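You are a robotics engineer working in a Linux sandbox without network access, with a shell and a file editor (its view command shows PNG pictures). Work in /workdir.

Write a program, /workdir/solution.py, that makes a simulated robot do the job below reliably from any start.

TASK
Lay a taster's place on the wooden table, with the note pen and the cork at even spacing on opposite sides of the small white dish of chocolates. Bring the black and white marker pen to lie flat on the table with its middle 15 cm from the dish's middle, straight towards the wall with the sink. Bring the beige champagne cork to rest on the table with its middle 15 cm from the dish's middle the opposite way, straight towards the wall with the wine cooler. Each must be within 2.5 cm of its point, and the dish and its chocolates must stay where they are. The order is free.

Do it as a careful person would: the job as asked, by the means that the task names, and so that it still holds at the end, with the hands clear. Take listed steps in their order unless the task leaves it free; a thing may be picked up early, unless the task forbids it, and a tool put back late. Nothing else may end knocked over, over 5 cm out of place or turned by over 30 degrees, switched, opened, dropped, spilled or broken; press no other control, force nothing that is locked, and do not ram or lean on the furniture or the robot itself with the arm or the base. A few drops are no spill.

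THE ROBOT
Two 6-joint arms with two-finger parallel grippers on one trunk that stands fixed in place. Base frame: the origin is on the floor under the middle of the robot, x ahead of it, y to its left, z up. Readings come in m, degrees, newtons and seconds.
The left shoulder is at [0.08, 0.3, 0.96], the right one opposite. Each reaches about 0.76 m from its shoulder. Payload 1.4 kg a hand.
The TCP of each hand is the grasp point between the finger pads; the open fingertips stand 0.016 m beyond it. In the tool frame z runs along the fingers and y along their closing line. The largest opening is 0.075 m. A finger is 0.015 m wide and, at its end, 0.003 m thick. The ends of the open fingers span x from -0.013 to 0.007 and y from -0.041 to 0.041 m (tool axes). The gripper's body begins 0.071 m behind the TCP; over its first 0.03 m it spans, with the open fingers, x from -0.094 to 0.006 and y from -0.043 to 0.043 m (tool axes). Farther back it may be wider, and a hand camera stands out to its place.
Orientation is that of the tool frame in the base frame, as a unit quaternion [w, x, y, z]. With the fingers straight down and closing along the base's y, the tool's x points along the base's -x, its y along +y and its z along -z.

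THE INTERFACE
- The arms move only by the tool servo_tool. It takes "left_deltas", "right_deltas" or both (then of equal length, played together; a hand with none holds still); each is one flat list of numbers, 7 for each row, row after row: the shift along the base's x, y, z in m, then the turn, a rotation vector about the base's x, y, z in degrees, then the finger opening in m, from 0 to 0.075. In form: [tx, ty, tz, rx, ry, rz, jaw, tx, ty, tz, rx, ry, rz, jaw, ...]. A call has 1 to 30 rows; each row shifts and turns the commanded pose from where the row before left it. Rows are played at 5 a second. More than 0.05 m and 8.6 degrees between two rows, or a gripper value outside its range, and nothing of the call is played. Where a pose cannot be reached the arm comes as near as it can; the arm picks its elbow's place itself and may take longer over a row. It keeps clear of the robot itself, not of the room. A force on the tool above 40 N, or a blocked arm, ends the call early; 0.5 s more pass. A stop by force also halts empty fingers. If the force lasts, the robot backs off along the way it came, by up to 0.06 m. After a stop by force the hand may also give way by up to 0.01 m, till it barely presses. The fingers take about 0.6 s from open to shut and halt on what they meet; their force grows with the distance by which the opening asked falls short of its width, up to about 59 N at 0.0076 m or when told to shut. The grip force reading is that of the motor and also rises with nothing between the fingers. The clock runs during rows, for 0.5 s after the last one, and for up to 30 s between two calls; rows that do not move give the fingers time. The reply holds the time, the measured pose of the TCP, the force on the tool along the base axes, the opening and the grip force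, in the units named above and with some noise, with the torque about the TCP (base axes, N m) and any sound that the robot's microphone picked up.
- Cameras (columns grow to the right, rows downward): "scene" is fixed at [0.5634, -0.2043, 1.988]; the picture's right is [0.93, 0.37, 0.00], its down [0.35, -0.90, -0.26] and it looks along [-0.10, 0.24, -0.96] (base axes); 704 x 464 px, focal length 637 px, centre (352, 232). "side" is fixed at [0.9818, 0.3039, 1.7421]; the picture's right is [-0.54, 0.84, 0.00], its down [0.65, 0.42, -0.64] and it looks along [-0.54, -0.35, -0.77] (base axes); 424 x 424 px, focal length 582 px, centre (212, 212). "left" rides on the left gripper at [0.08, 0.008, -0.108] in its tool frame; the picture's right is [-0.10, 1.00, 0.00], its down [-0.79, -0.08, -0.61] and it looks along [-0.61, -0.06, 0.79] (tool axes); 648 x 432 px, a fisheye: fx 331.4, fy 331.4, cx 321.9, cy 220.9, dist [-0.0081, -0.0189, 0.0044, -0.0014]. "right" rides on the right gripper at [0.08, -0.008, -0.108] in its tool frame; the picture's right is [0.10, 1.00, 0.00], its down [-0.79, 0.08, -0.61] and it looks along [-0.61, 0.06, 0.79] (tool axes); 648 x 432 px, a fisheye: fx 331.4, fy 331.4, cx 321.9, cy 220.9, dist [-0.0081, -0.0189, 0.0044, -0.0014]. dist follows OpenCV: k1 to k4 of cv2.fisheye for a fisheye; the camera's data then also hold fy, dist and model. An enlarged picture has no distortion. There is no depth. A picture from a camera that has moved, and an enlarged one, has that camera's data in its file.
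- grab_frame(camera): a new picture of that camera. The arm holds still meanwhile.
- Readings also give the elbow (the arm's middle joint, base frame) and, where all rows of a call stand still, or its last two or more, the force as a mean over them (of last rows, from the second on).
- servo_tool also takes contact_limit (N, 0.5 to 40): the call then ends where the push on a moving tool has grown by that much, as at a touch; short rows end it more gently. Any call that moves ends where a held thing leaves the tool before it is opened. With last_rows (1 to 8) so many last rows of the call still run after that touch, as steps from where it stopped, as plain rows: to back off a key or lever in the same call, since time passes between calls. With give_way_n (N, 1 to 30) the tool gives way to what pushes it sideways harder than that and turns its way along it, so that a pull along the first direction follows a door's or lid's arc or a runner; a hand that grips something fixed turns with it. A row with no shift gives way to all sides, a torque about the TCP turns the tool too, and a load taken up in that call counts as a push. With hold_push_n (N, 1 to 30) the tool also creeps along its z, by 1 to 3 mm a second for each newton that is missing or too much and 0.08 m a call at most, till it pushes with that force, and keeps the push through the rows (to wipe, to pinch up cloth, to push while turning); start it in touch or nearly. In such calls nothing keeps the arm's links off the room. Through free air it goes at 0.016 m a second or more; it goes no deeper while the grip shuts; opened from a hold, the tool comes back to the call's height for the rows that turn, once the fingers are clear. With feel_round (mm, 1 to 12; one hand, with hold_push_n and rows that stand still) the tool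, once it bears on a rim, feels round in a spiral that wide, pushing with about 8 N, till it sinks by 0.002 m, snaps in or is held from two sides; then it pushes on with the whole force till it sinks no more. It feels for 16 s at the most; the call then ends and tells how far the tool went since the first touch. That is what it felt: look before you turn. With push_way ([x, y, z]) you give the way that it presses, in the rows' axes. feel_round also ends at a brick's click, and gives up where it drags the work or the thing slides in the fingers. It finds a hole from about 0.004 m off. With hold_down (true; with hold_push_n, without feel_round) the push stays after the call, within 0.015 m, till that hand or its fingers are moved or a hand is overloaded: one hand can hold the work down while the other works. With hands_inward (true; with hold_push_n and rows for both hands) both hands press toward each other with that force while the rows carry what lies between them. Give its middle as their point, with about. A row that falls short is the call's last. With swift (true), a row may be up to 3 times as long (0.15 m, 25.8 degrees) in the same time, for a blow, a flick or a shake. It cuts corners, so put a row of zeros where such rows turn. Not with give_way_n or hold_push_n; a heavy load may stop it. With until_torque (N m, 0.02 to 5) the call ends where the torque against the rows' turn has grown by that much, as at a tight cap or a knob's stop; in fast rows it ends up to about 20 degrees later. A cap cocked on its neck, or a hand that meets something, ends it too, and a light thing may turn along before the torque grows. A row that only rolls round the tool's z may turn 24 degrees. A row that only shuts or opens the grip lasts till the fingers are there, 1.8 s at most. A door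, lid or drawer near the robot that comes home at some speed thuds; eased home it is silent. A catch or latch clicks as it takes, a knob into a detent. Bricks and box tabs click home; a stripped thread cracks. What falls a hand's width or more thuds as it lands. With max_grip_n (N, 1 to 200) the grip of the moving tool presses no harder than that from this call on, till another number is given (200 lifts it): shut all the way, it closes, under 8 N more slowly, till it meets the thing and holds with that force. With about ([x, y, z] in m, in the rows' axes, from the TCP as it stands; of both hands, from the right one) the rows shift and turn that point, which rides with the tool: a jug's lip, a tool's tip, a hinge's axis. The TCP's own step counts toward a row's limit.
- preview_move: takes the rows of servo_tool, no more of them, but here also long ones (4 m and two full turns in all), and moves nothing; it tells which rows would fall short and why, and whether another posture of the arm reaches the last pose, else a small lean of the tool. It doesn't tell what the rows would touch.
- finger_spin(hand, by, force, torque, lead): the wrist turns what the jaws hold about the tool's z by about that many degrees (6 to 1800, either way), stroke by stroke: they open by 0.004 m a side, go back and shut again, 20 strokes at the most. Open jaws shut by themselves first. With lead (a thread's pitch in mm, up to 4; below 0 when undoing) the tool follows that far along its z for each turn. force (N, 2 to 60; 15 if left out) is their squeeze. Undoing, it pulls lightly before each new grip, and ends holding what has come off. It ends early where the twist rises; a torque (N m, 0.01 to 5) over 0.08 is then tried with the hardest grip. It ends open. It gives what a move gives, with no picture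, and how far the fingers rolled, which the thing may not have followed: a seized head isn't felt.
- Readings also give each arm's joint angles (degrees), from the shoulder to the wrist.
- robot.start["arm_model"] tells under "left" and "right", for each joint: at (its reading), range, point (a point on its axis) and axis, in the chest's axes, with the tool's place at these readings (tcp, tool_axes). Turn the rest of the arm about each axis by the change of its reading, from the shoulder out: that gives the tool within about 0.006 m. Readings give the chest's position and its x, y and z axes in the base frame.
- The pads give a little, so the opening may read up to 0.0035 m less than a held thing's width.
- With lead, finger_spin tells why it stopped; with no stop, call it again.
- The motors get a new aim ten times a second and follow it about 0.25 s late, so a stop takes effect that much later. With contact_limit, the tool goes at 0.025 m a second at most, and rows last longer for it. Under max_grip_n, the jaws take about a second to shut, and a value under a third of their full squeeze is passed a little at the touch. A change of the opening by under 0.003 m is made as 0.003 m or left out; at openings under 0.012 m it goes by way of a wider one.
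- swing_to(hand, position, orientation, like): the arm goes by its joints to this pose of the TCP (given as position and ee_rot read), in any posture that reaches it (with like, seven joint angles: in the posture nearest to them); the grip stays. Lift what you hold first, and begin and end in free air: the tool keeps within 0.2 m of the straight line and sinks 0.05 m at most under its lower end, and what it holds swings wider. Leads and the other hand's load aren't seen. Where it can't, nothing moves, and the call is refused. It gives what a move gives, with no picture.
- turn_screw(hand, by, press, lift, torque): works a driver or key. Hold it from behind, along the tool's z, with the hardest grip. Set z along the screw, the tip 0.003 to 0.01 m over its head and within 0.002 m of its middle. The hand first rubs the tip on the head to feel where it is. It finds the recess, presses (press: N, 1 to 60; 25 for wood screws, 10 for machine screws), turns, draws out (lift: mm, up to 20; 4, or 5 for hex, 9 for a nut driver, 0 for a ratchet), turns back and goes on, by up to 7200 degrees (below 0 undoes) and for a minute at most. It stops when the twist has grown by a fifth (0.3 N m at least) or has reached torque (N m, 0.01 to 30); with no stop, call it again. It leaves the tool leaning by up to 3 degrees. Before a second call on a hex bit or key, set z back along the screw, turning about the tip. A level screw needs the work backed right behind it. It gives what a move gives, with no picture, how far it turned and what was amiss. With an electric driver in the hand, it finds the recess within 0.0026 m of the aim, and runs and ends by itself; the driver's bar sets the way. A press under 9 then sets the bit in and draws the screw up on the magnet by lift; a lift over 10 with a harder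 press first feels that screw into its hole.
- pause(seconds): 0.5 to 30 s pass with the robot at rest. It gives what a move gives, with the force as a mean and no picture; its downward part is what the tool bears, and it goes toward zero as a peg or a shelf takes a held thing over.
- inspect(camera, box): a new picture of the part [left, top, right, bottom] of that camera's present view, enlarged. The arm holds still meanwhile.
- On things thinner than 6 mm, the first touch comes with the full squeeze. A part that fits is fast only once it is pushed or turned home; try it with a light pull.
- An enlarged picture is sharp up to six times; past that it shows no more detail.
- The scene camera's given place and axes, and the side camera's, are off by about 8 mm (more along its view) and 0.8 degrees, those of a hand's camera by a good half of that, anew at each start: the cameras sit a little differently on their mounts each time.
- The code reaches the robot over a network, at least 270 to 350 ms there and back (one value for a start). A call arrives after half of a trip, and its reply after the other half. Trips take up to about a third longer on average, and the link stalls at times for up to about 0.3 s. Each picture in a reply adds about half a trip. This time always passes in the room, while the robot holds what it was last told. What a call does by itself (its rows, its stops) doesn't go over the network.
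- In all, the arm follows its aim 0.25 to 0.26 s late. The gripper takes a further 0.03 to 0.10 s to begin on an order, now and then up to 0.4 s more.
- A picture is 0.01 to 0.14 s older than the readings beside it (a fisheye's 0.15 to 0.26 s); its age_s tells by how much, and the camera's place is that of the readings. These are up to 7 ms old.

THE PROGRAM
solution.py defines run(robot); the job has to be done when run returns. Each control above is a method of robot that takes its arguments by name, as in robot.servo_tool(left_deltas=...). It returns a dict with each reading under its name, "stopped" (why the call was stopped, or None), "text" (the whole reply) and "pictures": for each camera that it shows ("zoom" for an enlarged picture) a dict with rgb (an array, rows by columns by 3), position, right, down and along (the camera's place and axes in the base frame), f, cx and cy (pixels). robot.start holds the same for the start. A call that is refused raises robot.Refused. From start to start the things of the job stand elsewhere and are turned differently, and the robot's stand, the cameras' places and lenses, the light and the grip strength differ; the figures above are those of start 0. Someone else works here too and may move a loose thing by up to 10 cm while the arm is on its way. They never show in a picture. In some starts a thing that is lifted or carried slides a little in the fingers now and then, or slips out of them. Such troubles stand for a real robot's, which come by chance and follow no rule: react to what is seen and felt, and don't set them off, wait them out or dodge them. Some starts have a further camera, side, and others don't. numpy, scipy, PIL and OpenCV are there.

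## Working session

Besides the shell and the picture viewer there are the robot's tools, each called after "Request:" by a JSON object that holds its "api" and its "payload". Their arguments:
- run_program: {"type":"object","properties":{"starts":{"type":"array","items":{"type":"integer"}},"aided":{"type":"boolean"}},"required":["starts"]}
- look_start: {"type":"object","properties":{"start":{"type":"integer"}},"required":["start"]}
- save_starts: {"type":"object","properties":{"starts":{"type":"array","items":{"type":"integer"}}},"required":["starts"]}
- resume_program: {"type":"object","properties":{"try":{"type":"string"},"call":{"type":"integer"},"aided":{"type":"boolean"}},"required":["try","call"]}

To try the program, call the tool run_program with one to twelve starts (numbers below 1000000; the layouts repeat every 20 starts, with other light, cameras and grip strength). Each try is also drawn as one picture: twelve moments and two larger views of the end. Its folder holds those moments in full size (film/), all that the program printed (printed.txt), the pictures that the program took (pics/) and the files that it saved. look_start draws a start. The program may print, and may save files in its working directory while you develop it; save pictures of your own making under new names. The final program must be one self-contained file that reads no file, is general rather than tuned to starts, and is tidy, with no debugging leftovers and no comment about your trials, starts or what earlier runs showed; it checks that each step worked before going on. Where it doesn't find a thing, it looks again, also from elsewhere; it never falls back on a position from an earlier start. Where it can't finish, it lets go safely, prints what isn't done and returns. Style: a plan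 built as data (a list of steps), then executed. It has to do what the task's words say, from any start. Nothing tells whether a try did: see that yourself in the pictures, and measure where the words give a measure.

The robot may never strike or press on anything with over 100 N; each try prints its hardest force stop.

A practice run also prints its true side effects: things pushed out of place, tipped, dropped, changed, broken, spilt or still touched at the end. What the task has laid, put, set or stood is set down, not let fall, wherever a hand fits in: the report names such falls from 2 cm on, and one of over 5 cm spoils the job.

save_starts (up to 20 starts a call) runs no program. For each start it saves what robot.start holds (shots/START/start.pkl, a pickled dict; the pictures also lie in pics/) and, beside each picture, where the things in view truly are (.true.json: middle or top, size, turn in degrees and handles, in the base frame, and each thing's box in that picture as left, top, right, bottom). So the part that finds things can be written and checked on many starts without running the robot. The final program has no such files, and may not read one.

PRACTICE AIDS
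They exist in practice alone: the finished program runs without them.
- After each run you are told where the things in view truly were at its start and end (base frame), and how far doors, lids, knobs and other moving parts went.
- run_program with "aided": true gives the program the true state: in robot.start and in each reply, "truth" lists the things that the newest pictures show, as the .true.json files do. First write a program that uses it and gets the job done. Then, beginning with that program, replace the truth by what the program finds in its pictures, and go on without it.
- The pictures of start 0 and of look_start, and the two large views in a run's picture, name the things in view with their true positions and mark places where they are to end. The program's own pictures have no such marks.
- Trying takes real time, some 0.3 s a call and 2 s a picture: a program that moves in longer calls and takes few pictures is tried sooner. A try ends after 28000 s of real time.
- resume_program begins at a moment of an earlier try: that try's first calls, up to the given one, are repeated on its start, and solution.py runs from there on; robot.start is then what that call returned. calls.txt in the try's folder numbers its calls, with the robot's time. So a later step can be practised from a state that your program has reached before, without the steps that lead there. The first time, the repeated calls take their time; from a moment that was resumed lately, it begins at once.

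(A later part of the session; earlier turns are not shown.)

View /tmp/a.png

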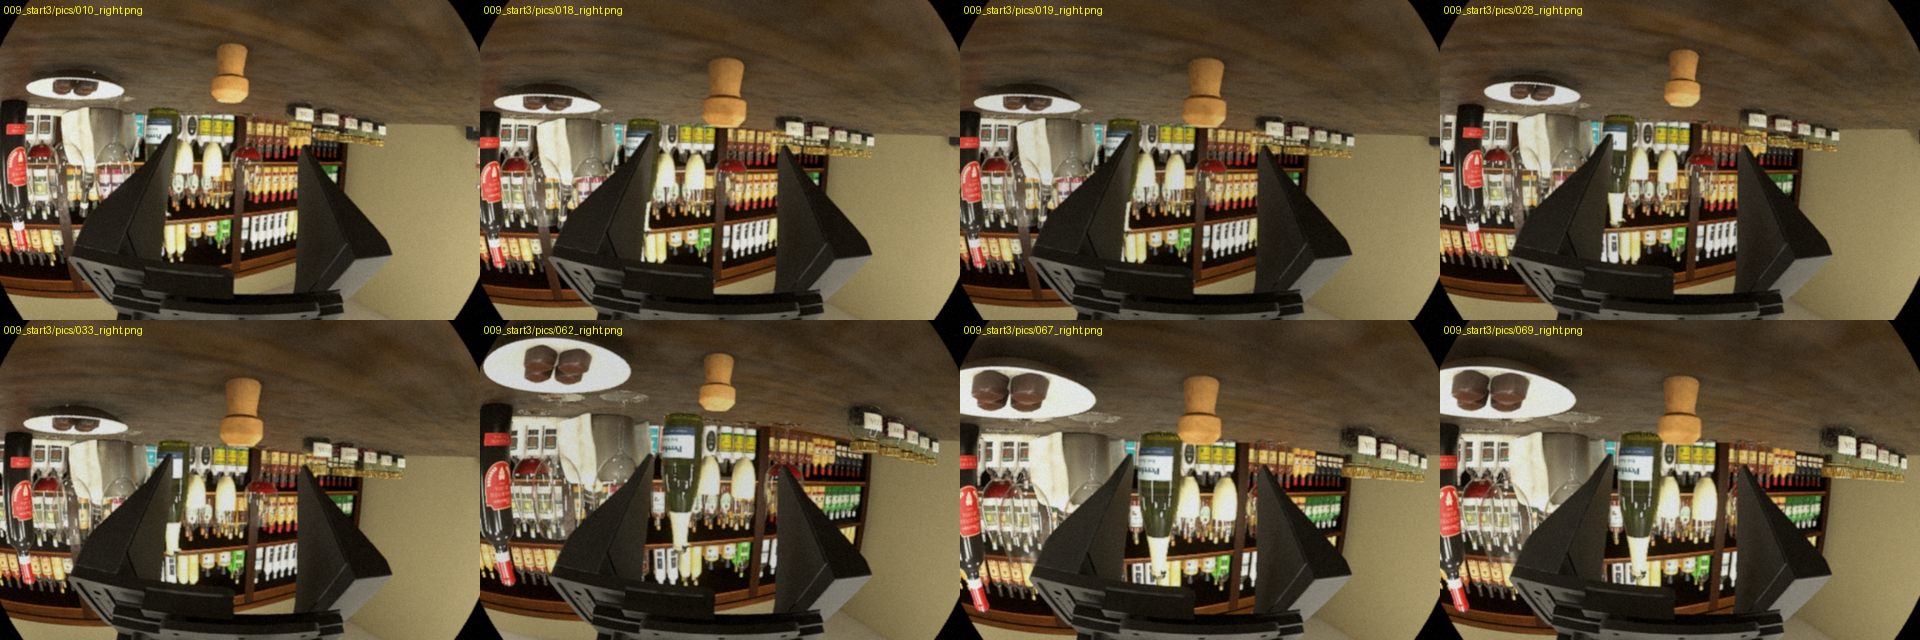

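```bash
cd /workdir && ls dev runs && cat dev/p0_head.py dev/p1_see.py
```

```text
dev:
build.sh
crops.py
handpics.sh
mont.py
p0_head.py
p1_see.py
p2_plan.py
p3_move.py
p4_job.py
p9_debug.py
tcruise.py
thand.py
tpen.py
tplan.py
tsee.py

runs:
002_start0
003_start0
007_start0
008_start0
009_start1
009_start2
009_start3
009_start4
009_start5
009_start6
"""Lay a taster's place: the marker pen and the cork on opposite sides of the dish of chocolates.

The fixed cameras find the three things and judge the result. A hand's own camera guides the last
centimetres of each grasp. The table is found by touch, both to pick up and to set down.
Lengths are in metres and angles in degrees, all in the base frame.
"""
import re
from dataclasses import dataclass, replace
from itertools import product

import cv2
import numpy as np
from scipy.ndimage import median_filter
from scipy.spatial import cKDTree
from scipy.spatial.transform import Rotation

# The job. The robot faces the table's long side, the sink on its right, the wine cooler on its left.
TABLE_Z = 0.92
GOAL_FROM_DISH = {"cork": np.array([0.0, 0.15]), "pen": np.array([0.0, -0.15])}
TOLERANCE = 0.025
GOOD_ENOUGH = 0.014
WORK_AREA = np.array([[0.25, -0.80], [0.90, 0.70]])
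UP = np.array([0.0, 0.0, 1.0])


def heading(angle):
    """The level unit vector(s) at this angle from the base's x."""
    angle = np.radians(angle)
    return np.stack([np.cos(angle), np.sin(angle)], axis=-1)


def bearing(vector):
    return np.degrees(np.arctan2(vector[..., 1], vector[..., 0]))


def wrap(angle):
    return (angle + 180.0) % 360.0 - 180.0


def unit(vector):
    return vector / np.linalg.norm(vector, axis=-1, keepdims=True)


# ---------------------------------------------------------------------------------------- seeing

class View:
    """A picture with its camera. `pivot` is the TCP if the camera rides on a hand."""

    def __init__(self, picture, pivot=None):
        self.rgb = np.asarray(picture["rgb"], np.float32)
        self.position = np.asarray(picture["position"], float)
        self.axes = np.array([picture["right"], picture["down"], picture["along"]], float)
        self.focal = float(picture["f"])
        self.centre = np.array([picture["cx"], picture["cy"]], float) - 0.5
        self.size = np.array(self.rgb.shape[1::-1])
        self.dist = picture["dist"] if picture.get("model") == "fisheye" else None
        self.pivot = pivot

    def _bent(self, angle):
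        return angle * (1 + sum(k * angle ** (2 * i + 2) for i, k in enumerate(self.dist)))

    def pixels(self, points):
        local = (np.asarray(points) - self.position) @ self.axes.T
        if self.dist is None:
            return self.centre + self.focal * local[..., :2] / np.maximum(local[..., 2:], 1e-6)
        across = np.linalg.norm(local[..., :2], axis=-1, keepdims=True) + 1e-12
        angle = np.minimum(np.arctan2(across, local[..., 2:]), 1.5)
        return self.centre + self.focal * self._bent(angle) * local[..., :2] / across

    def rays(self, pixels):
        flat = (np.asarray(pixels, float) - self.centre) / self.focal
        across = np.linalg.norm(flat, axis=-1, keepdims=True) + 1e-12
        angles = np.linspace(0, 1.5, 300)
        angle = np.arctan(across) if self.dist is None else np.interp(across, self._bent(angles), angles)
        return np.concatenate([np.sin(angle) * flat / across, np.cos(angle)], axis=-1) @ self.axes

    def on_level(self, rays, height):
        """Where these rays come down to this height over the table."""
        return self.position + rays * (self.position[2] - TABLE_Z - height) / np.maximum(-rays[..., 2:], 1e-3)

    def shows(self, points):
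        pixels = self.pixels(points)
        return np.all((pixels >= 0) & (pixels <= self.size - 1), axis=-1)

    def colours(self, points):
        pixels = np.clip(np.rint(self.pixels(points)), 0, self.size - 1).astype(int)
        return self.rgb[pixels[..., 1], pixels[..., 0]]


@dataclass
class Shape:
    """The bright part of a thing as surface points, about the spot on the table under its middle.

    With `normals`, only the points that face the camera show. `doubt` is added to the misfit.
    """
    points: np.ndarray
    height: float
    lying: bool = False
    doubt: float = 0.0
    normals: np.ndarray = None


def revolved(profile):
    """Points of a body of revolution about z, from (z, radius) pairs."""
    ring = heading(np.arange(0, 360, 10))
    return np.concatenate([np.column_stack([radius * ring, np.full(len(ring), z)]) for z, radius in profile])


def laid(points, pitch=0.0):
    """The same points with their axis along x, raised by `pitch`."""
    return Rotation.from_euler("y", 90 - pitch, degrees=True).apply(points)


CORK_PROFILE = [(-0.024, 0.012), (-0.022, 0.0133), (0.006, 0.0158), (0.017, 0.0158), (0.024, 0.0095)]
BARREL_ENDS = (-0.0597, 0.017)
BARREL = revolved([(along, 0.0083) for along in np.linspace(*BARREL_ENDS, 11)])
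SHAPES = {
    "dish": [Shape(revolved([(0.0, 0.04), (0.019, 0.0705)]), 0.019)],
    "cork": [Shape(revolved(CORK_PROFILE) + 0.024 * UP, 0.026),
             Shape(revolved(CORK_PROFILE[2:]) + 0.024 * UP, 0.038, doubt=3.0),
             Shape(laid(revolved(CORK_PROFILE), 5.0) + 0.0152 * UP, 0.015, lying=True, doubt=3.0)],
    "pen": [Shape(laid(BARREL) + 0.009 * UP, 0.009, lying=True, normals=laid(unit(BARREL * [1, 1, 0])))],
}
OUTLINE_WAYS = heading(np.arange(0, 360, 11.25))
FIT_NUDGES = np.array([0.0003, 0.0003, 0.01, 0.1, 0.05, 0.05, 0.05])    # x, y, yaw, blur, rise, two slopes


@dataclass
class Sight:
    """A thing as seen: its middle, the way its cap or head points if it lies, and how well it fits.

    `rise` is how much higher the table seems to a hand's camera than the arm's readings have it.
    """
    xy: np.ndarray
    yaw: float
    lying: bool
    rise: float
    misfit: float

    def local(self, along, across, height):
        """Base-frame points from offsets along and across the thing and over the table."""
        along, across = np.broadcast_arrays(along, across)
        xy = self.xy + along[..., None] * heading(self.yaw) + across[..., None] * heading(self.yaw + 90)
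        return np.concatenate([xy, np.full(along.shape + (1,), TABLE_Z + self.rise + height)], axis=-1)


def whiteness(rgb):
    return rgb.min(axis=-1)


def orangeness(rgb):
    red, green, blue = np.moveaxis(rgb, -1, 0)
    return np.where(green > 0.45 * red, red - blue, 0)


def girth(pixels):
    return np.ptp(pixels @ OUTLINE_WAYS.T, axis=0).mean()


def blobs(view, name):
    """Outlines (pixels) and mean colours of patches of the thing's colour that stand out all round."""
    score = cv2.GaussianBlur((orangeness if name == "cork" else whiteness)(view.rgb), (0, 0), 0.7)
    levels = range(45, 136, 10) if name == "cork" else range(75, 226, 25)
    brush = np.ones((3, 3), np.uint8)
    for level in levels:
        mask = cv2.morphologyEx((score > level).astype(np.uint8), cv2.MORPH_CLOSE, brush)
        for outline in cv2.findContours(mask, cv2.RETR_EXTERNAL, cv2.CHAIN_APPROX_NONE)[0]:
            left, top, width, height = cv2.boundingRect(outline)
            area = cv2.contourArea(outline)
            cut_off = min(left, top) < 1 or np.any(np.array([left + width, top + height]) >= view.size)
            if area < 30 or cut_off or area < 0.7 * cv2.contourArea(cv2.convexHull(outline)):
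                continue
            gap = 2 + int(0.04 * np.sqrt(area))
            left, top = max(left - 2 * gap, 0), max(top - 2 * gap, 0)
            window = np.s_[top:top + height + 4 * gap, left:left + width + 4 * gap]
            inside = cv2.drawContours(np.zeros_like(mask[window]), [outline], -1, 1, -1, offset=(-left, -top))
            ring = cv2.dilate(inside, brush, iterations=2 * gap) > cv2.dilate(inside, brush, iterations=gap)
            lit = (inside > 0) & (mask[window] > 0)
            strength = np.median(score[window][lit])
            if np.percentile(score[window][ring], 65) < 0.62 * strength and (name != "pen" or level < 0.66 * strength):
                yield outline[:, 0], np.median(view.rgb[window][lit], axis=0)


def fit_shape(view, outline, shape):
    """Move the shape over the table till its edge lies on this outline, glints that stick out aside.

    A hand is not quite turned as it is read, so for its camera the table may also rise and slope a
    little about the TCP. Returns None if the outline is of another size altogether.
    """
    rays = view.rays(outline)
    spot = view.on_level(unit(rays.mean(axis=0)), shape.height)
    noise = np.hypot(0.0005 * view.focal / np.linalg.norm(spot - view.position), 0.3)
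    on_hand = view.pivot is not None
    pivot = view.pivot if on_hand else spot
    slack = np.array([0.006, 0.06, 0.06]) * (1.0 if on_hand else 0.01)

    def placed(state, points):
        rise, *slope = state[4:] * slack
        points = Rotation.from_rotvec(state[2] * UP).apply(points) + [state[0], state[1], TABLE_Z + rise]
        return Rotation.from_rotvec([*slope, 0]).apply(points - pivot) + pivot

    def edge(state):
        points = placed(state, shape.points)
        if shape.normals is None:
            return shape.points[np.argmax(view.pixels(points) @ OUTLINE_WAYS.T, axis=0)]
        facing = np.sum(Rotation.from_rotvec(state[2] * UP).apply(shape.normals) * unit(view.position - points), axis=1)
        at_end = np.isin(shape.points[:, 0].round(4), np.round(BARREL_ENDS, 4))
        return shape.points[np.where(at_end, facing > 0.4 * facing.max(), np.abs(facing) < 0.09 * facing.max())]

    def residuals(state, points):
        inside = [cv2.pointPolygonTest(outline, tuple(pixel), True) for pixel in view.pixels(placed(state, points))]
        return np.concatenate([(np.array(inside) - state[3] + 0.5) / noise * np.sqrt(8 / len(points)), state[3:]])

    long_way = np.linalg.eigh(np.cov(view.on_level(rays, shape.height)[:, :2].T))[1][:, 1]
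    fits = []
    for yaw in bearing(long_way) + np.array([0, 180] if shape.lying and shape.normals is None else [0]):
        state = np.array([*(spot[:2] - shape.points[:, 0].mean() * heading(yaw)), np.radians(yaw), 0, 0, 0, 0])
        if 0.7 < girth(outline) / girth(view.pixels(placed(state, shape.points))) < 1.5:
            for _ in range(12):
                points = edge(state)
                errors = residuals(state, points)
                slopes = np.array([residuals(state + nudge, points) - errors for nudge in np.diag(FIT_NUDGES)])
                trusted = slopes / np.sqrt(1 + errors ** 2)
                change = np.linalg.solve(trusted @ slopes.T + 1e-4 * np.eye(len(state)), -trusted @ errors)
                state = state + FIT_NUDGES * change / max(1, np.abs(change).max() / 25)
            misfit = np.sum(np.sqrt(1 + residuals(state, edge(state)) ** 2) - 1) + shape.doubt
            fits.append(Sight(state[:2], wrap(np.degrees(state[2])), shape.lying, state[4] * slack[0], misfit))
    return min(fits, key=lambda fit: fit.misfit, default=None)


def capped(view, barrel, known_yaw):
    """The pen whose white barrel this is, turned so that its yaw points to the black cap, or None."""
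    def cap_contrast(pen):
        along = np.linspace(0.030, 0.062, 12)[:, None]
        strips = [np.median(view.colours(pen.local(along, np.array(across), 0.012)).reshape(-1, 3), axis=0) + 8
                  for across in ([-0.005, -0.002, 0.002, 0.005], [0.018, 0.022], [-0.018, -0.022])]
        greyness = [np.log(colour[2] / colour[0]) for colour in strips]
        return greyness[0] - np.mean(greyness[1:])

    turned = replace(barrel, xy=barrel.xy - 0.0427 * heading(barrel.yaw), yaw=wrap(barrel.yaw + 180))
    if known_yaw is not None:
        return barrel if abs(wrap(barrel.yaw - known_yaw)) < 90 else turned
    other, pen = sorted([barrel, turned], key=cap_contrast)
    return pen if cap_contrast(pen) > max(0.06, cap_contrast(other) + 0.04) else None


def holds_chocolates(view, dish):
    along, across = np.meshgrid(*[np.linspace(-0.035, 0.035, 15)] * 2)
    rim = 0.058 * heading(np.arange(0, 360, 15))
    china = np.median(whiteness(view.colours(dish.local(rim[:, 0], rim[:, 1], 0.016))))
    return 0.12 < np.mean(whiteness(view.colours(dish.local(along, across, 0.015))) < 0.6 * china) < 0.7


def find(view, name, near=None, within=0.05, worst=12.0, known_yaw=None):
    """The places in this picture that look like the named thing, the best first."""
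    found = []
    for outline, (red, green, blue) in blobs(view, name):
        spot = view.on_level(unit(view.rays(outline).mean(axis=0)), SHAPES[name][0].height)[:2]
        in_colour = 0.55 * red < green < 1.03 * red if name == "cork" else blue > 0.65 * red
        in_place = np.all((spot > WORK_AREA[0]) & (spot < WORK_AREA[1]))
        if not (in_colour and in_place) or near is not None and np.linalg.norm(spot - near) > within + 0.03:
            continue
        for shape in SHAPES[name]:
            sight = fit_shape(view, outline, shape)
            if sight and sight.misfit < worst and name == "pen":
                sight = capped(view, sight, known_yaw)
            if sight and sight.misfit < worst and (name != "dish" or holds_chocolates(view, sight)):
                found.append(sight)
    places = []
    for sight in sorted(found, key=lambda sight: sight.misfit):
        if all(np.linalg.norm(sight.xy - other.xy) > 0.03 for other in places):
            places.append(sight)
    return [sight for sight in places if near is None or np.linalg.norm(sight.xy - near) < within]


def clutter_in(view, things):
    """Spots on the table, other than these things, that don't look like bare wood."""
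    xs, ys = (np.arange(low, high, 0.008) for low, high in WORK_AREA.T)
    grid = np.stack([*np.meshgrid(xs, ys, indexing="ij"), np.full((len(xs), len(ys)), TABLE_Z + 0.02)], axis=-1)
    colours = np.log(cv2.GaussianBlur(view.colours(grid), (0, 0), 0.7) + 8)
    tone = np.stack([colours.mean(axis=-1), colours[..., 0] - colours[..., 2]], axis=-1)
    from_dish = np.linalg.norm(grid[..., :2] - things["dish"].xy, axis=-1)
    wood = np.median(tone[(from_dish > 0.09) & (from_dish < 0.18) & view.shows(grid)], axis=0)
    wood = median_filter(np.clip(tone, wood - [0.3, 0.12], wood + [0.3, 0.12]), size=(21, 21, 1))
    bare = np.all(np.abs(tone - wood) < [0.45, 0.28], axis=-1) & view.shows(grid)
    on_table = np.cumsum(cv2.erode(bare.astype(np.uint8), np.ones((7, 3))), axis=0) > 0
    other = cv2.morphologyEx((on_table & ~bare & view.shows(grid)).astype(np.uint8), cv2.MORPH_OPEN, np.ones((2, 2)))
    spots = grid[other > 0][:, :2]
    for name, thing in things.items():
        for x, y, radius, _ in footprint(name, thing):
            spots = spots[np.linalg.norm(spots - [x, y], axis=1) > radius + 0.025]
    return spots


def footprint(name, thing):
    """Upright cylinders (x, y, radius, height) that cover the thing."""
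    if name == "pen":
        return [(*(thing.xy + along * heading(thing.yaw)), 0.013, 0.02) for along in np.linspace(-0.056, 0.056, 7)]
    if name == "cork":
        return [(*thing.xy, 0.026, 0.032) if thing.lying else (*thing.xy, 0.016, 0.048)]
    return [(*thing.xy, 0.072, 0.024)]
```

```bash
cd /workdir && cat dev/p2_plan.py dev/p3_move.py
```

```text
# -------------------------------------------------------------------------------------- planning
# A pose is [x, y, z, facing, tilt, lean]. From straight down, the fingers tilt towards `facing`,
# with the hand's camera underneath and behind them, and lean to the left of it.

SHOULDER_AXIS = {"left": np.array([0.06, 0.3]), "right": np.array([0.06, -0.3])}
SHOULDER_OUT, SHOULDER_Z = 0.02, 0.96
UPPER_ARM, FOREARM, WRIST_LINK, ELBOW_OFFSET = 0.264, 0.2522, 0.0737, 13.74
WRIST_IN_TOOL = np.array([-0.0437, 0.0, -0.1663])
LONGEST_STRETCH = 0.513
FINGERS_DOWN = Rotation.from_matrix(np.diag([-1.0, 1.0, -1.0]))
WIDEST = 0.075
CARRY_LIFT = 0.03
FEEL_FROM = 0.02
CRUISE_Z = 1.04


def attitude(poses):
    return Rotation.from_euler("ZXY", poses[..., [3, 5, 4]] * [1, 1, -1], degrees=True) * FINGERS_DOWN


def shifted(poses, up=0.0, back=0.0):
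    poses = np.array(poses, float)
    poses[..., :2] -= back * heading(poses[..., 3])
    poses[..., 2] += up
    return poses


def between(start, end, stride=0.02, turn=5.0):
    """Evenly spaced poses after `start`, up to `end`."""
    change = end - start
    change[3] = wrap(change[3])
    count = int(np.ceil(max(np.linalg.norm(change[:3]) / stride, np.linalg.norm(change[3:]) / turn, 1)))
    return start + np.linspace(0, 1, count + 1)[1:, None] * change


def aloft(side, swing, out=0.27, z=CRUISE_Z):
    """A pose well over the small things and easy for the wrist. `swing` counts away from the other arm."""
    facing = swing if side == "left" else -swing
    return np.array([*(SHOULDER_AXIS[side] + out * heading(facing)), z, facing, 28.0, 0.0])


def cruise_route(side, start, end):
    """Up from `start`, round the shoulder, and down to `end`."""
    ends = np.array([start[:2], end[:2]]) - SHOULDER_AXIS[side]
    swings = bearing(ends) * (1 if side == "left" else -1)
    outs = np.clip(np.linalg.norm(ends, axis=1) - 0.03, 0.27, 0.45)
    count = 2 + int(abs(swings[1] - swings[0]) // 30)
    return [aloft(side, *spot) for spot in zip(np.linspace(*swings, count), np.linspace(*outs, count))] + [end]


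def reach(side, poses):
    """For each pose, the distance from shoulder to wrist, and whether the joints allow it."""
    axes = attitude(poses).as_matrix()
    wrist = poses[:, :3] + axes @ WRIST_IN_TOOL
    outward = unit(wrist[:, :2] - SHOULDER_AXIS[side])
    pitch = np.arctan2(np.sum(axes[:, :2, 2] * outward, axis=1), axes[:, 2, 2]) % (2 * np.pi)
    out = np.linalg.norm(wrist[:, :2] - SHOULDER_AXIS[side], axis=1) - SHOULDER_OUT - WRIST_LINK * np.sin(pitch)
    up = wrist[:, 2] - SHOULDER_Z - WRIST_LINK * np.cos(pitch)
    stretch = np.hypot(out, up)
    bend = np.arccos(np.clip((stretch ** 2 - UPPER_ARM ** 2 - FOREARM ** 2) / (2 * UPPER_ARM * FOREARM), -1, 1))
    shoulder = np.arctan2(out, up) - np.arctan2(FOREARM * np.sin(bend), UPPER_ARM + FOREARM * np.cos(bend))
    wrist_bend = np.degrees(pitch - shoulder - bend) - ELBOW_OFFSET
    yaw_axis = np.column_stack([-np.cos(pitch)[:, None] * outward, np.sin(pitch)])
    roll = np.degrees(np.arccos(np.clip(-np.sum(axes[:, :, 0] * yaw_axis, axis=1), -1, 1)))
    return stretch, (stretch < LONGEST_STRETCH) & (np.degrees(bend) < 150) & (np.abs(wrist_bend) < 84) & (roll < 112)


def hand_balls(opening):
    """Balls (x, y, z, radius) in the tool frame that cover the hand; the last is its camera."""
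    finger = [(0.0, 0.002, 0.008, 0.008), (-0.005, 0.008, -0.02, 0.014), (-0.012, 0.016, -0.055, 0.02),
              (-0.045, 0.016, -0.065, 0.02)]
    return np.array([(x, sign * (opening / 2 + y), z, radius) for x, y, z, radius in finger for sign in (-1, 1)]
                    + [(-0.044, 0, -0.095, 0.05), (-0.06, 0, -0.17, 0.06), (0.04, 0, -0.115, 0.012),
                       (0.08, 0, -0.108, 0.02)])


def excess(amount, scale):
    return (np.maximum(amount, 0) / scale) ** 2


class Room:
    """What a hand has to keep clear of while it moves the named thing."""

    def __init__(self, name, things, clutter):
        self.rise = things[name].rise
        self.posts = np.array([post for other, thing in things.items() if other != name
                               for post in footprint(other, thing)]
                              + [(*axis, 0.06, 0.15) for axis in SHOULDER_AXIS.values()])
        self.clutter = cKDTree(np.concatenate([clutter, [[9.0, 9.0]]]))

    def _aside(self, xy):
        return np.linalg.norm(xy[..., None, :] - self.posts[:, :2], axis=-1) - self.posts[:, 2]

    def hand_cost(self, side, poses, opening):
        """Small for an easy pose; grows near the limits of reach and clearance; infinite beyond them."""
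        balls = hand_balls(opening)
        points = poses[:, None, :3] + np.einsum("nij,bj->nbi", attitude(poses).as_matrix(), balls[:, :3])
        heights = points[..., 2] - TABLE_Z - self.rise
        gaps = np.hypot(np.maximum(self._aside(points[..., :2]), 0),
                        np.maximum(heights[..., None] - self.posts[:, 3], 0))
        gap = (gaps.min(axis=2) - balls[:, 3]).min(axis=1)
        to_clutter = np.hypot(self.clutter.query(points[..., :2])[0], np.maximum(heights - 0.1, 0)) - balls[:, 3]
        stretch, possible = reach(side, poses)
        cost = (excess(stretch - 0.495, 0.012) + excess(0.04 - heights[:, -1], 0.008) + excess(0.035 - gap, 0.015)
                + excess(0.03 - to_clutter.min(axis=1), 0.025))
        return np.where(possible & (gap > 0.004) & (heights[:, -1] > 0.021), cost, np.inf)

    def load_cost(self, name, poses, ahead):
        """The same for the carried thing, which is kept from passing over anything."""
        along, radius = (np.linspace(-0.058, 0.058, 5), 0.01) if name == "pen" else (np.zeros(1), 0.02)
        points = poses[:, None, :2] + (ahead + along)[:, None] * heading(poses[:, None, 3])
        gap = self._aside(points).min(axis=(1, 2)) - radius
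        to_clutter = self.clutter.query(points)[0].min(axis=1) - radius
        return np.where(gap > 0.004, excess(0.04 - gap, 0.02) + excess(0.02 - to_clutter, 0.025), np.inf)


@dataclass
class Grip:
    """How a thing is taken: `twist` from its yaw, and `offset` short of its middle."""
    tilt: float
    twist: float
    lean: float
    offset: float
    opening: float
    cost: float

    @property
    def ahead(self):
        """How far the held thing's middle is in front of the TCP."""
        return self.offset + 0.003

    def height(self, thing, lean=0.0):
        """The TCP's height: level with a standing cork's head, else with the fingertips on the table."""
        tilt, lean = np.radians([self.tilt, lean])
        tips = (0.016 * np.cos(tilt) + 0.007 * np.sin(tilt)) * np.cos(lean) + (self.opening / 2) * abs(np.sin(lean))
        return TABLE_Z + thing.rise + (tips if thing.lying else 0.037)

    def pose(self, thing):
        facing = thing.yaw + self.twist
        held = thing.xy - self.offset * heading(thing.yaw) * np.sign(np.cos(np.radians(self.twist)))
        z = self.height(thing, self.lean)
        aside = (z - TABLE_Z - thing.rise - 0.009) * np.tan(np.radians(self.lean))
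        xy = held - (self.ahead - self.offset) * heading(facing) - aside * heading(facing + 90)
        return np.array([*xy, z, wrap(facing), self.tilt, self.lean])


def grips_for(name, thing):
    if not thing.lying:
        return [Grip(tilt, twist, 0, 0, WIDEST, ((tilt - 40) / 20) ** 2)
                for tilt, twist in product((30, 35, 40, 45, 50, 53, 56, 58, 60), range(-180, 180, 10))]
    if name == "cork":
        return [Grip(tilt, way + twist, 0, 0, WIDEST, ((tilt - 30) / 20) ** 2 + (twist / 12) ** 2 + way % 180 / 45)
                for tilt, way, twist in product((20, 30, 40, 45, 50), (0, 90, 180, 270), range(-40, 41, 10))]
    return [Grip(tilt, way + twist, lean, offset, 0.048 + abs(twist) / 1500,
                 ((tilt - 30) / 20) ** 2 + (twist / 12) ** 2 + (lean / 9) ** 2 + (offset / 0.025) ** 2 + way / 90)
            for tilt, way, twist, lean, offset in product((20, 30, 35, 40, 45, 50), (0, 180), range(-45, 46, 15),
                                                          range(-21, 22, 7), (0, 0.015, 0.03, 0.04))]


def hovers(thing, poses):
    """The far and the near pose from which the hand's camera aims this grasp."""
    if thing.lying:
        return shifted(poses, 0.06, 0.05), shifted(poses, 0.025)
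    return shifted(poses, 0.06, 0.07), shifted(poses, 0.032, 0.032)


@dataclass
class Transfer:
    """One pick and place: the arm, its grip, the poses to carry through, and the pose to set down at."""
    side: str
    grip: Grip
    route: list
    place: np.ndarray
    cost: float


def place_options(name, side, thing, grip, goal, room):
    """Poses and costs for setting the thing down: at the goal, a little short of it, or part of the way."""
    outward = unit(goal - SHOULDER_AXIS[side])
    spots = [(goal - short * outward, (short / 0.005) ** 2) for short in (0, 0.004, 0.008, 0.012, 0.016)]
    if np.linalg.norm(goal - thing.xy) > 0.06:
        spots += [(thing.xy + part * (goal - thing.xy), 40 - 10 * part) for part in (0.25, 0.5, 0.75)]
    poses, costs = [], []
    for (spot, cost), swerve in product(spots, range(-60, 61, 10)):
        facing = bearing(spot - SHOULDER_AXIS[side]) + swerve
        poses.append([*(spot - grip.ahead * heading(facing)), grip.height(thing), facing, grip.tilt, 0])
        costs.append(cost + (swerve / 40) ** 2)
    poses = np.array(poses)
    strain = np.maximum(*(room.hand_cost(side, shifted(poses, up), grip.opening) for up in (0, FEEL_FROM)))
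    return poses, costs + strain + room.load_cost(name, poses, grip.ahead)


def route_to(name, side, grip, start, place, room):
    """The cheapest way to carry the thing from `start` to just over `place`, and its cost."""
    last = [shifted(place, CARRY_LIFT, 0.02), shifted(place, FEEL_FROM)]
    turned = np.concatenate([start[:3], place[3:]])
    detours = [[], [turned]] + [[shifted(place, CARRY_LIFT, back)] for back in (0.08, 0.14, 0.2)]
    detours += [[shifted(turned, 0, back), shifted(place, CARRY_LIFT, 0.2)] for back in (0, 0.06)]

    def cost(route):
        poses = np.concatenate([between(a, b) for a, b in zip([start] + route, route[:-1])])
        strain = room.hand_cost(side, poses, 0.03) + room.load_cost(name, poses, grip.ahead)
        return 0.5 * strain.max() + 0.03 * len(poses)

    return min(((detour + last, cost(detour + last)) for detour in detours), key=lambda option: option[1])


def plan_transfer(name, things, clutter, sides, held_by=None):
    """The easiest transfer of the named thing to its goal, or None. `held_by` is a grip already taken."""
    thing, goal = things[name], things["dish"].xy + GOAL_FROM_DISH[name]
    room = Room(name, things, clutter)
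    grips = [held_by] if held_by else grips_for(name, thing)
    picks = np.array([grip.pose(thing) for grip in grips])
    widest = max(grip.opening for grip in grips)
    options = []
    for side in sides:
        stages = [picks, shifted(picks, CARRY_LIFT), *hovers(thing, picks)]
        swerve = wrap(picks[:, 3] - bearing(thing.xy - SHOULDER_AXIS[side]))
        costs = np.max([room.hand_cost(side, poses, widest) for poses in stages], axis=0) + (swerve / 70) ** 2
        places = {}
        for grip, pick, cost in zip(grips, picks, [0.0] if held_by else costs):
            if np.isfinite(cost):
                hold = grip.tilt, grip.offset
                if hold not in places:
                    places[hold] = place_options(name, side, thing, grip, goal, room)
                poses, place_costs = places[hold]
                options += [(grip.cost + cost + place_costs[i], side, grip, pick, poses[i])
                            for i in np.argsort(place_costs)[:2] if np.isfinite(place_costs[i])]
    best = None
    for rank, (cost, side, grip, pick, place) in enumerate(sorted(options, key=lambda option: option[0])[:150]):
        if best and (rank > 20 or cost > best.cost):
            break
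        route, route_cost = route_to(name, side, grip, shifted(pick, CARRY_LIFT), place, room)
        if cost + route_cost < (best.cost if best else np.inf):
            best = Transfer(side, grip, route, place, cost + route_cost)
    return best


# ---------------------------------------------------------------------------------------- moving

class Trouble(Exception):
    """A step did not work; the message says what was seen or felt."""


class Arm:
    """One arm. It keeps the commanded pose (`aim`), which the soft joints trail by up to a centimetre."""

    def __init__(self, robot, side):
        self.robot, self.side = robot, side
        self.reading = robot.start
        self.aim = self.pose
        self.jaw = WIDEST

    def read(self, name):
        return self.reading[f"{self.side}_{name}"]

    @property
    def pose(self):
        turn = Rotation.from_quat(np.roll(self.read("ee_rot"), -1)) * FINGERS_DOWN.inv()
        facing, lean, tilt = turn.as_euler("ZXY", degrees=True)
        return np.array([*self.read("position"), facing, -tilt, lean])

    @property
    def push(self):
        """The upward force on the hand, friction included."""
        return self.reading.get(f"{self.side}_mean force", self.read("wrist_force"))[2]

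    @property
    def lag(self):
        return self.pose[:3] - self.aim[:3]

    def play(self, poses, **options):
        """Command these poses, one a row. A row that falls only a little short is passed over."""
        while len(poses):
            batch = np.vstack([self.aim, *poses[:30]])
            turns = (attitude(batch[1:]) * attitude(batch[:-1]).inv()).as_rotvec(degrees=True)
            rows = np.column_stack([np.diff(batch[:, :3], axis=0), turns, np.full(len(turns), self.jaw)])
            self.reading = self.robot.servo_tool(**{f"{self.side}_deltas": rows.round(6).ravel().tolist()}, **options)
            short = re.search(r"out of reach.*?row (\d+)", self.reading["text"])
            played = int(short[1]) if short else len(rows)
            self.aim, poses = batch[played], poses[played:]
            if self.reading["stopped"] or short and np.linalg.norm(self.lag) > 0.025:
                self.aim = self.pose
                raise Trouble(self.reading["stopped"] or f"the {self.side} hand can't reach its aim")

    def travel(self, *route, stride=0.025):
        self.play(np.concatenate([between(a, b, stride) for a, b in zip([self.aim, *route], route)]))

    def cruise(self, end):
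        if np.linalg.norm(end[:3] - self.aim[:3]) < 0.05 and abs(wrap(end[3] - self.aim[3])) < 25:
            self.travel(end)
        else:
            self.travel(*cruise_route(self.side, self.aim, end), stride=0.035)
        if np.linalg.norm(self.lag) > 0.014:
            self.aim = self.pose
            self.travel(end)

    def settle(self, target, tolerance=0.003):
        """Make up for what the arm trails, as far as its reach allows."""
        for _ in range(3):
            error = target - self.pose
            error[3] = wrap(error[3])
            if np.linalg.norm(error[:3]) < tolerance:
                return
            if np.linalg.norm(error[:3]) > 0.03:
                raise Trouble(f"the {self.side} hand stopped {np.linalg.norm(error[:3]):.3f} m from its aim")
            aim = self.aim + 0.85 * error
            while reach(self.side, aim[None])[0][0] > LONGEST_STRETCH + 0.001:
                aim = shifted(aim, back=0.001)
            self.play([aim])

    def go(self, *route, stride=0.025):
        self.travel(*route, stride=stride)
        self.settle(route[-1])

    def set_jaw(self, opening, sink=0.0, **options):
        """Work the fingers, meanwhile sinking by `sink`."""
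        self.jaw = opening
        self.play([shifted(self.aim, -sink * min(row / 4, 1)) for row in range(1, 8)], **options)

    def feel_down(self, expected):
        """Sink in small steps till the hand stands on something near the expected height, then ease off.

        Joint friction also holds the hand and raises the force, above all just after a change of
        direction. So a touch is judged against the lag and the force of the last freely sinking step.
        """
        top = self.pose[2]
        free_lag, free_push = self.lag[2] + 0.015, self.push + 5.0
        while self.pose[2] > expected - 0.02:
            before = self.pose[2]
            step = 0.006 if before > expected + 0.014 else 0.003
            self.play([shifted(self.aim, -step)] * 3)
            if before - self.pose[2] > 0.5 * step and top - self.pose[2] > 0.004:
                free_lag, free_push = self.lag[2], self.push
            pressed = self.lag[2] - free_lag
            needed = 0.0045 if self.pose[2] < expected + 0.01 else 0.012
            if pressed > needed + (0 if self.push > free_push + 1.2 else 0.005):
                self.play([shifted(self.aim, pressed)])
                return
        raise Trouble("no table was felt where it should be")
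```

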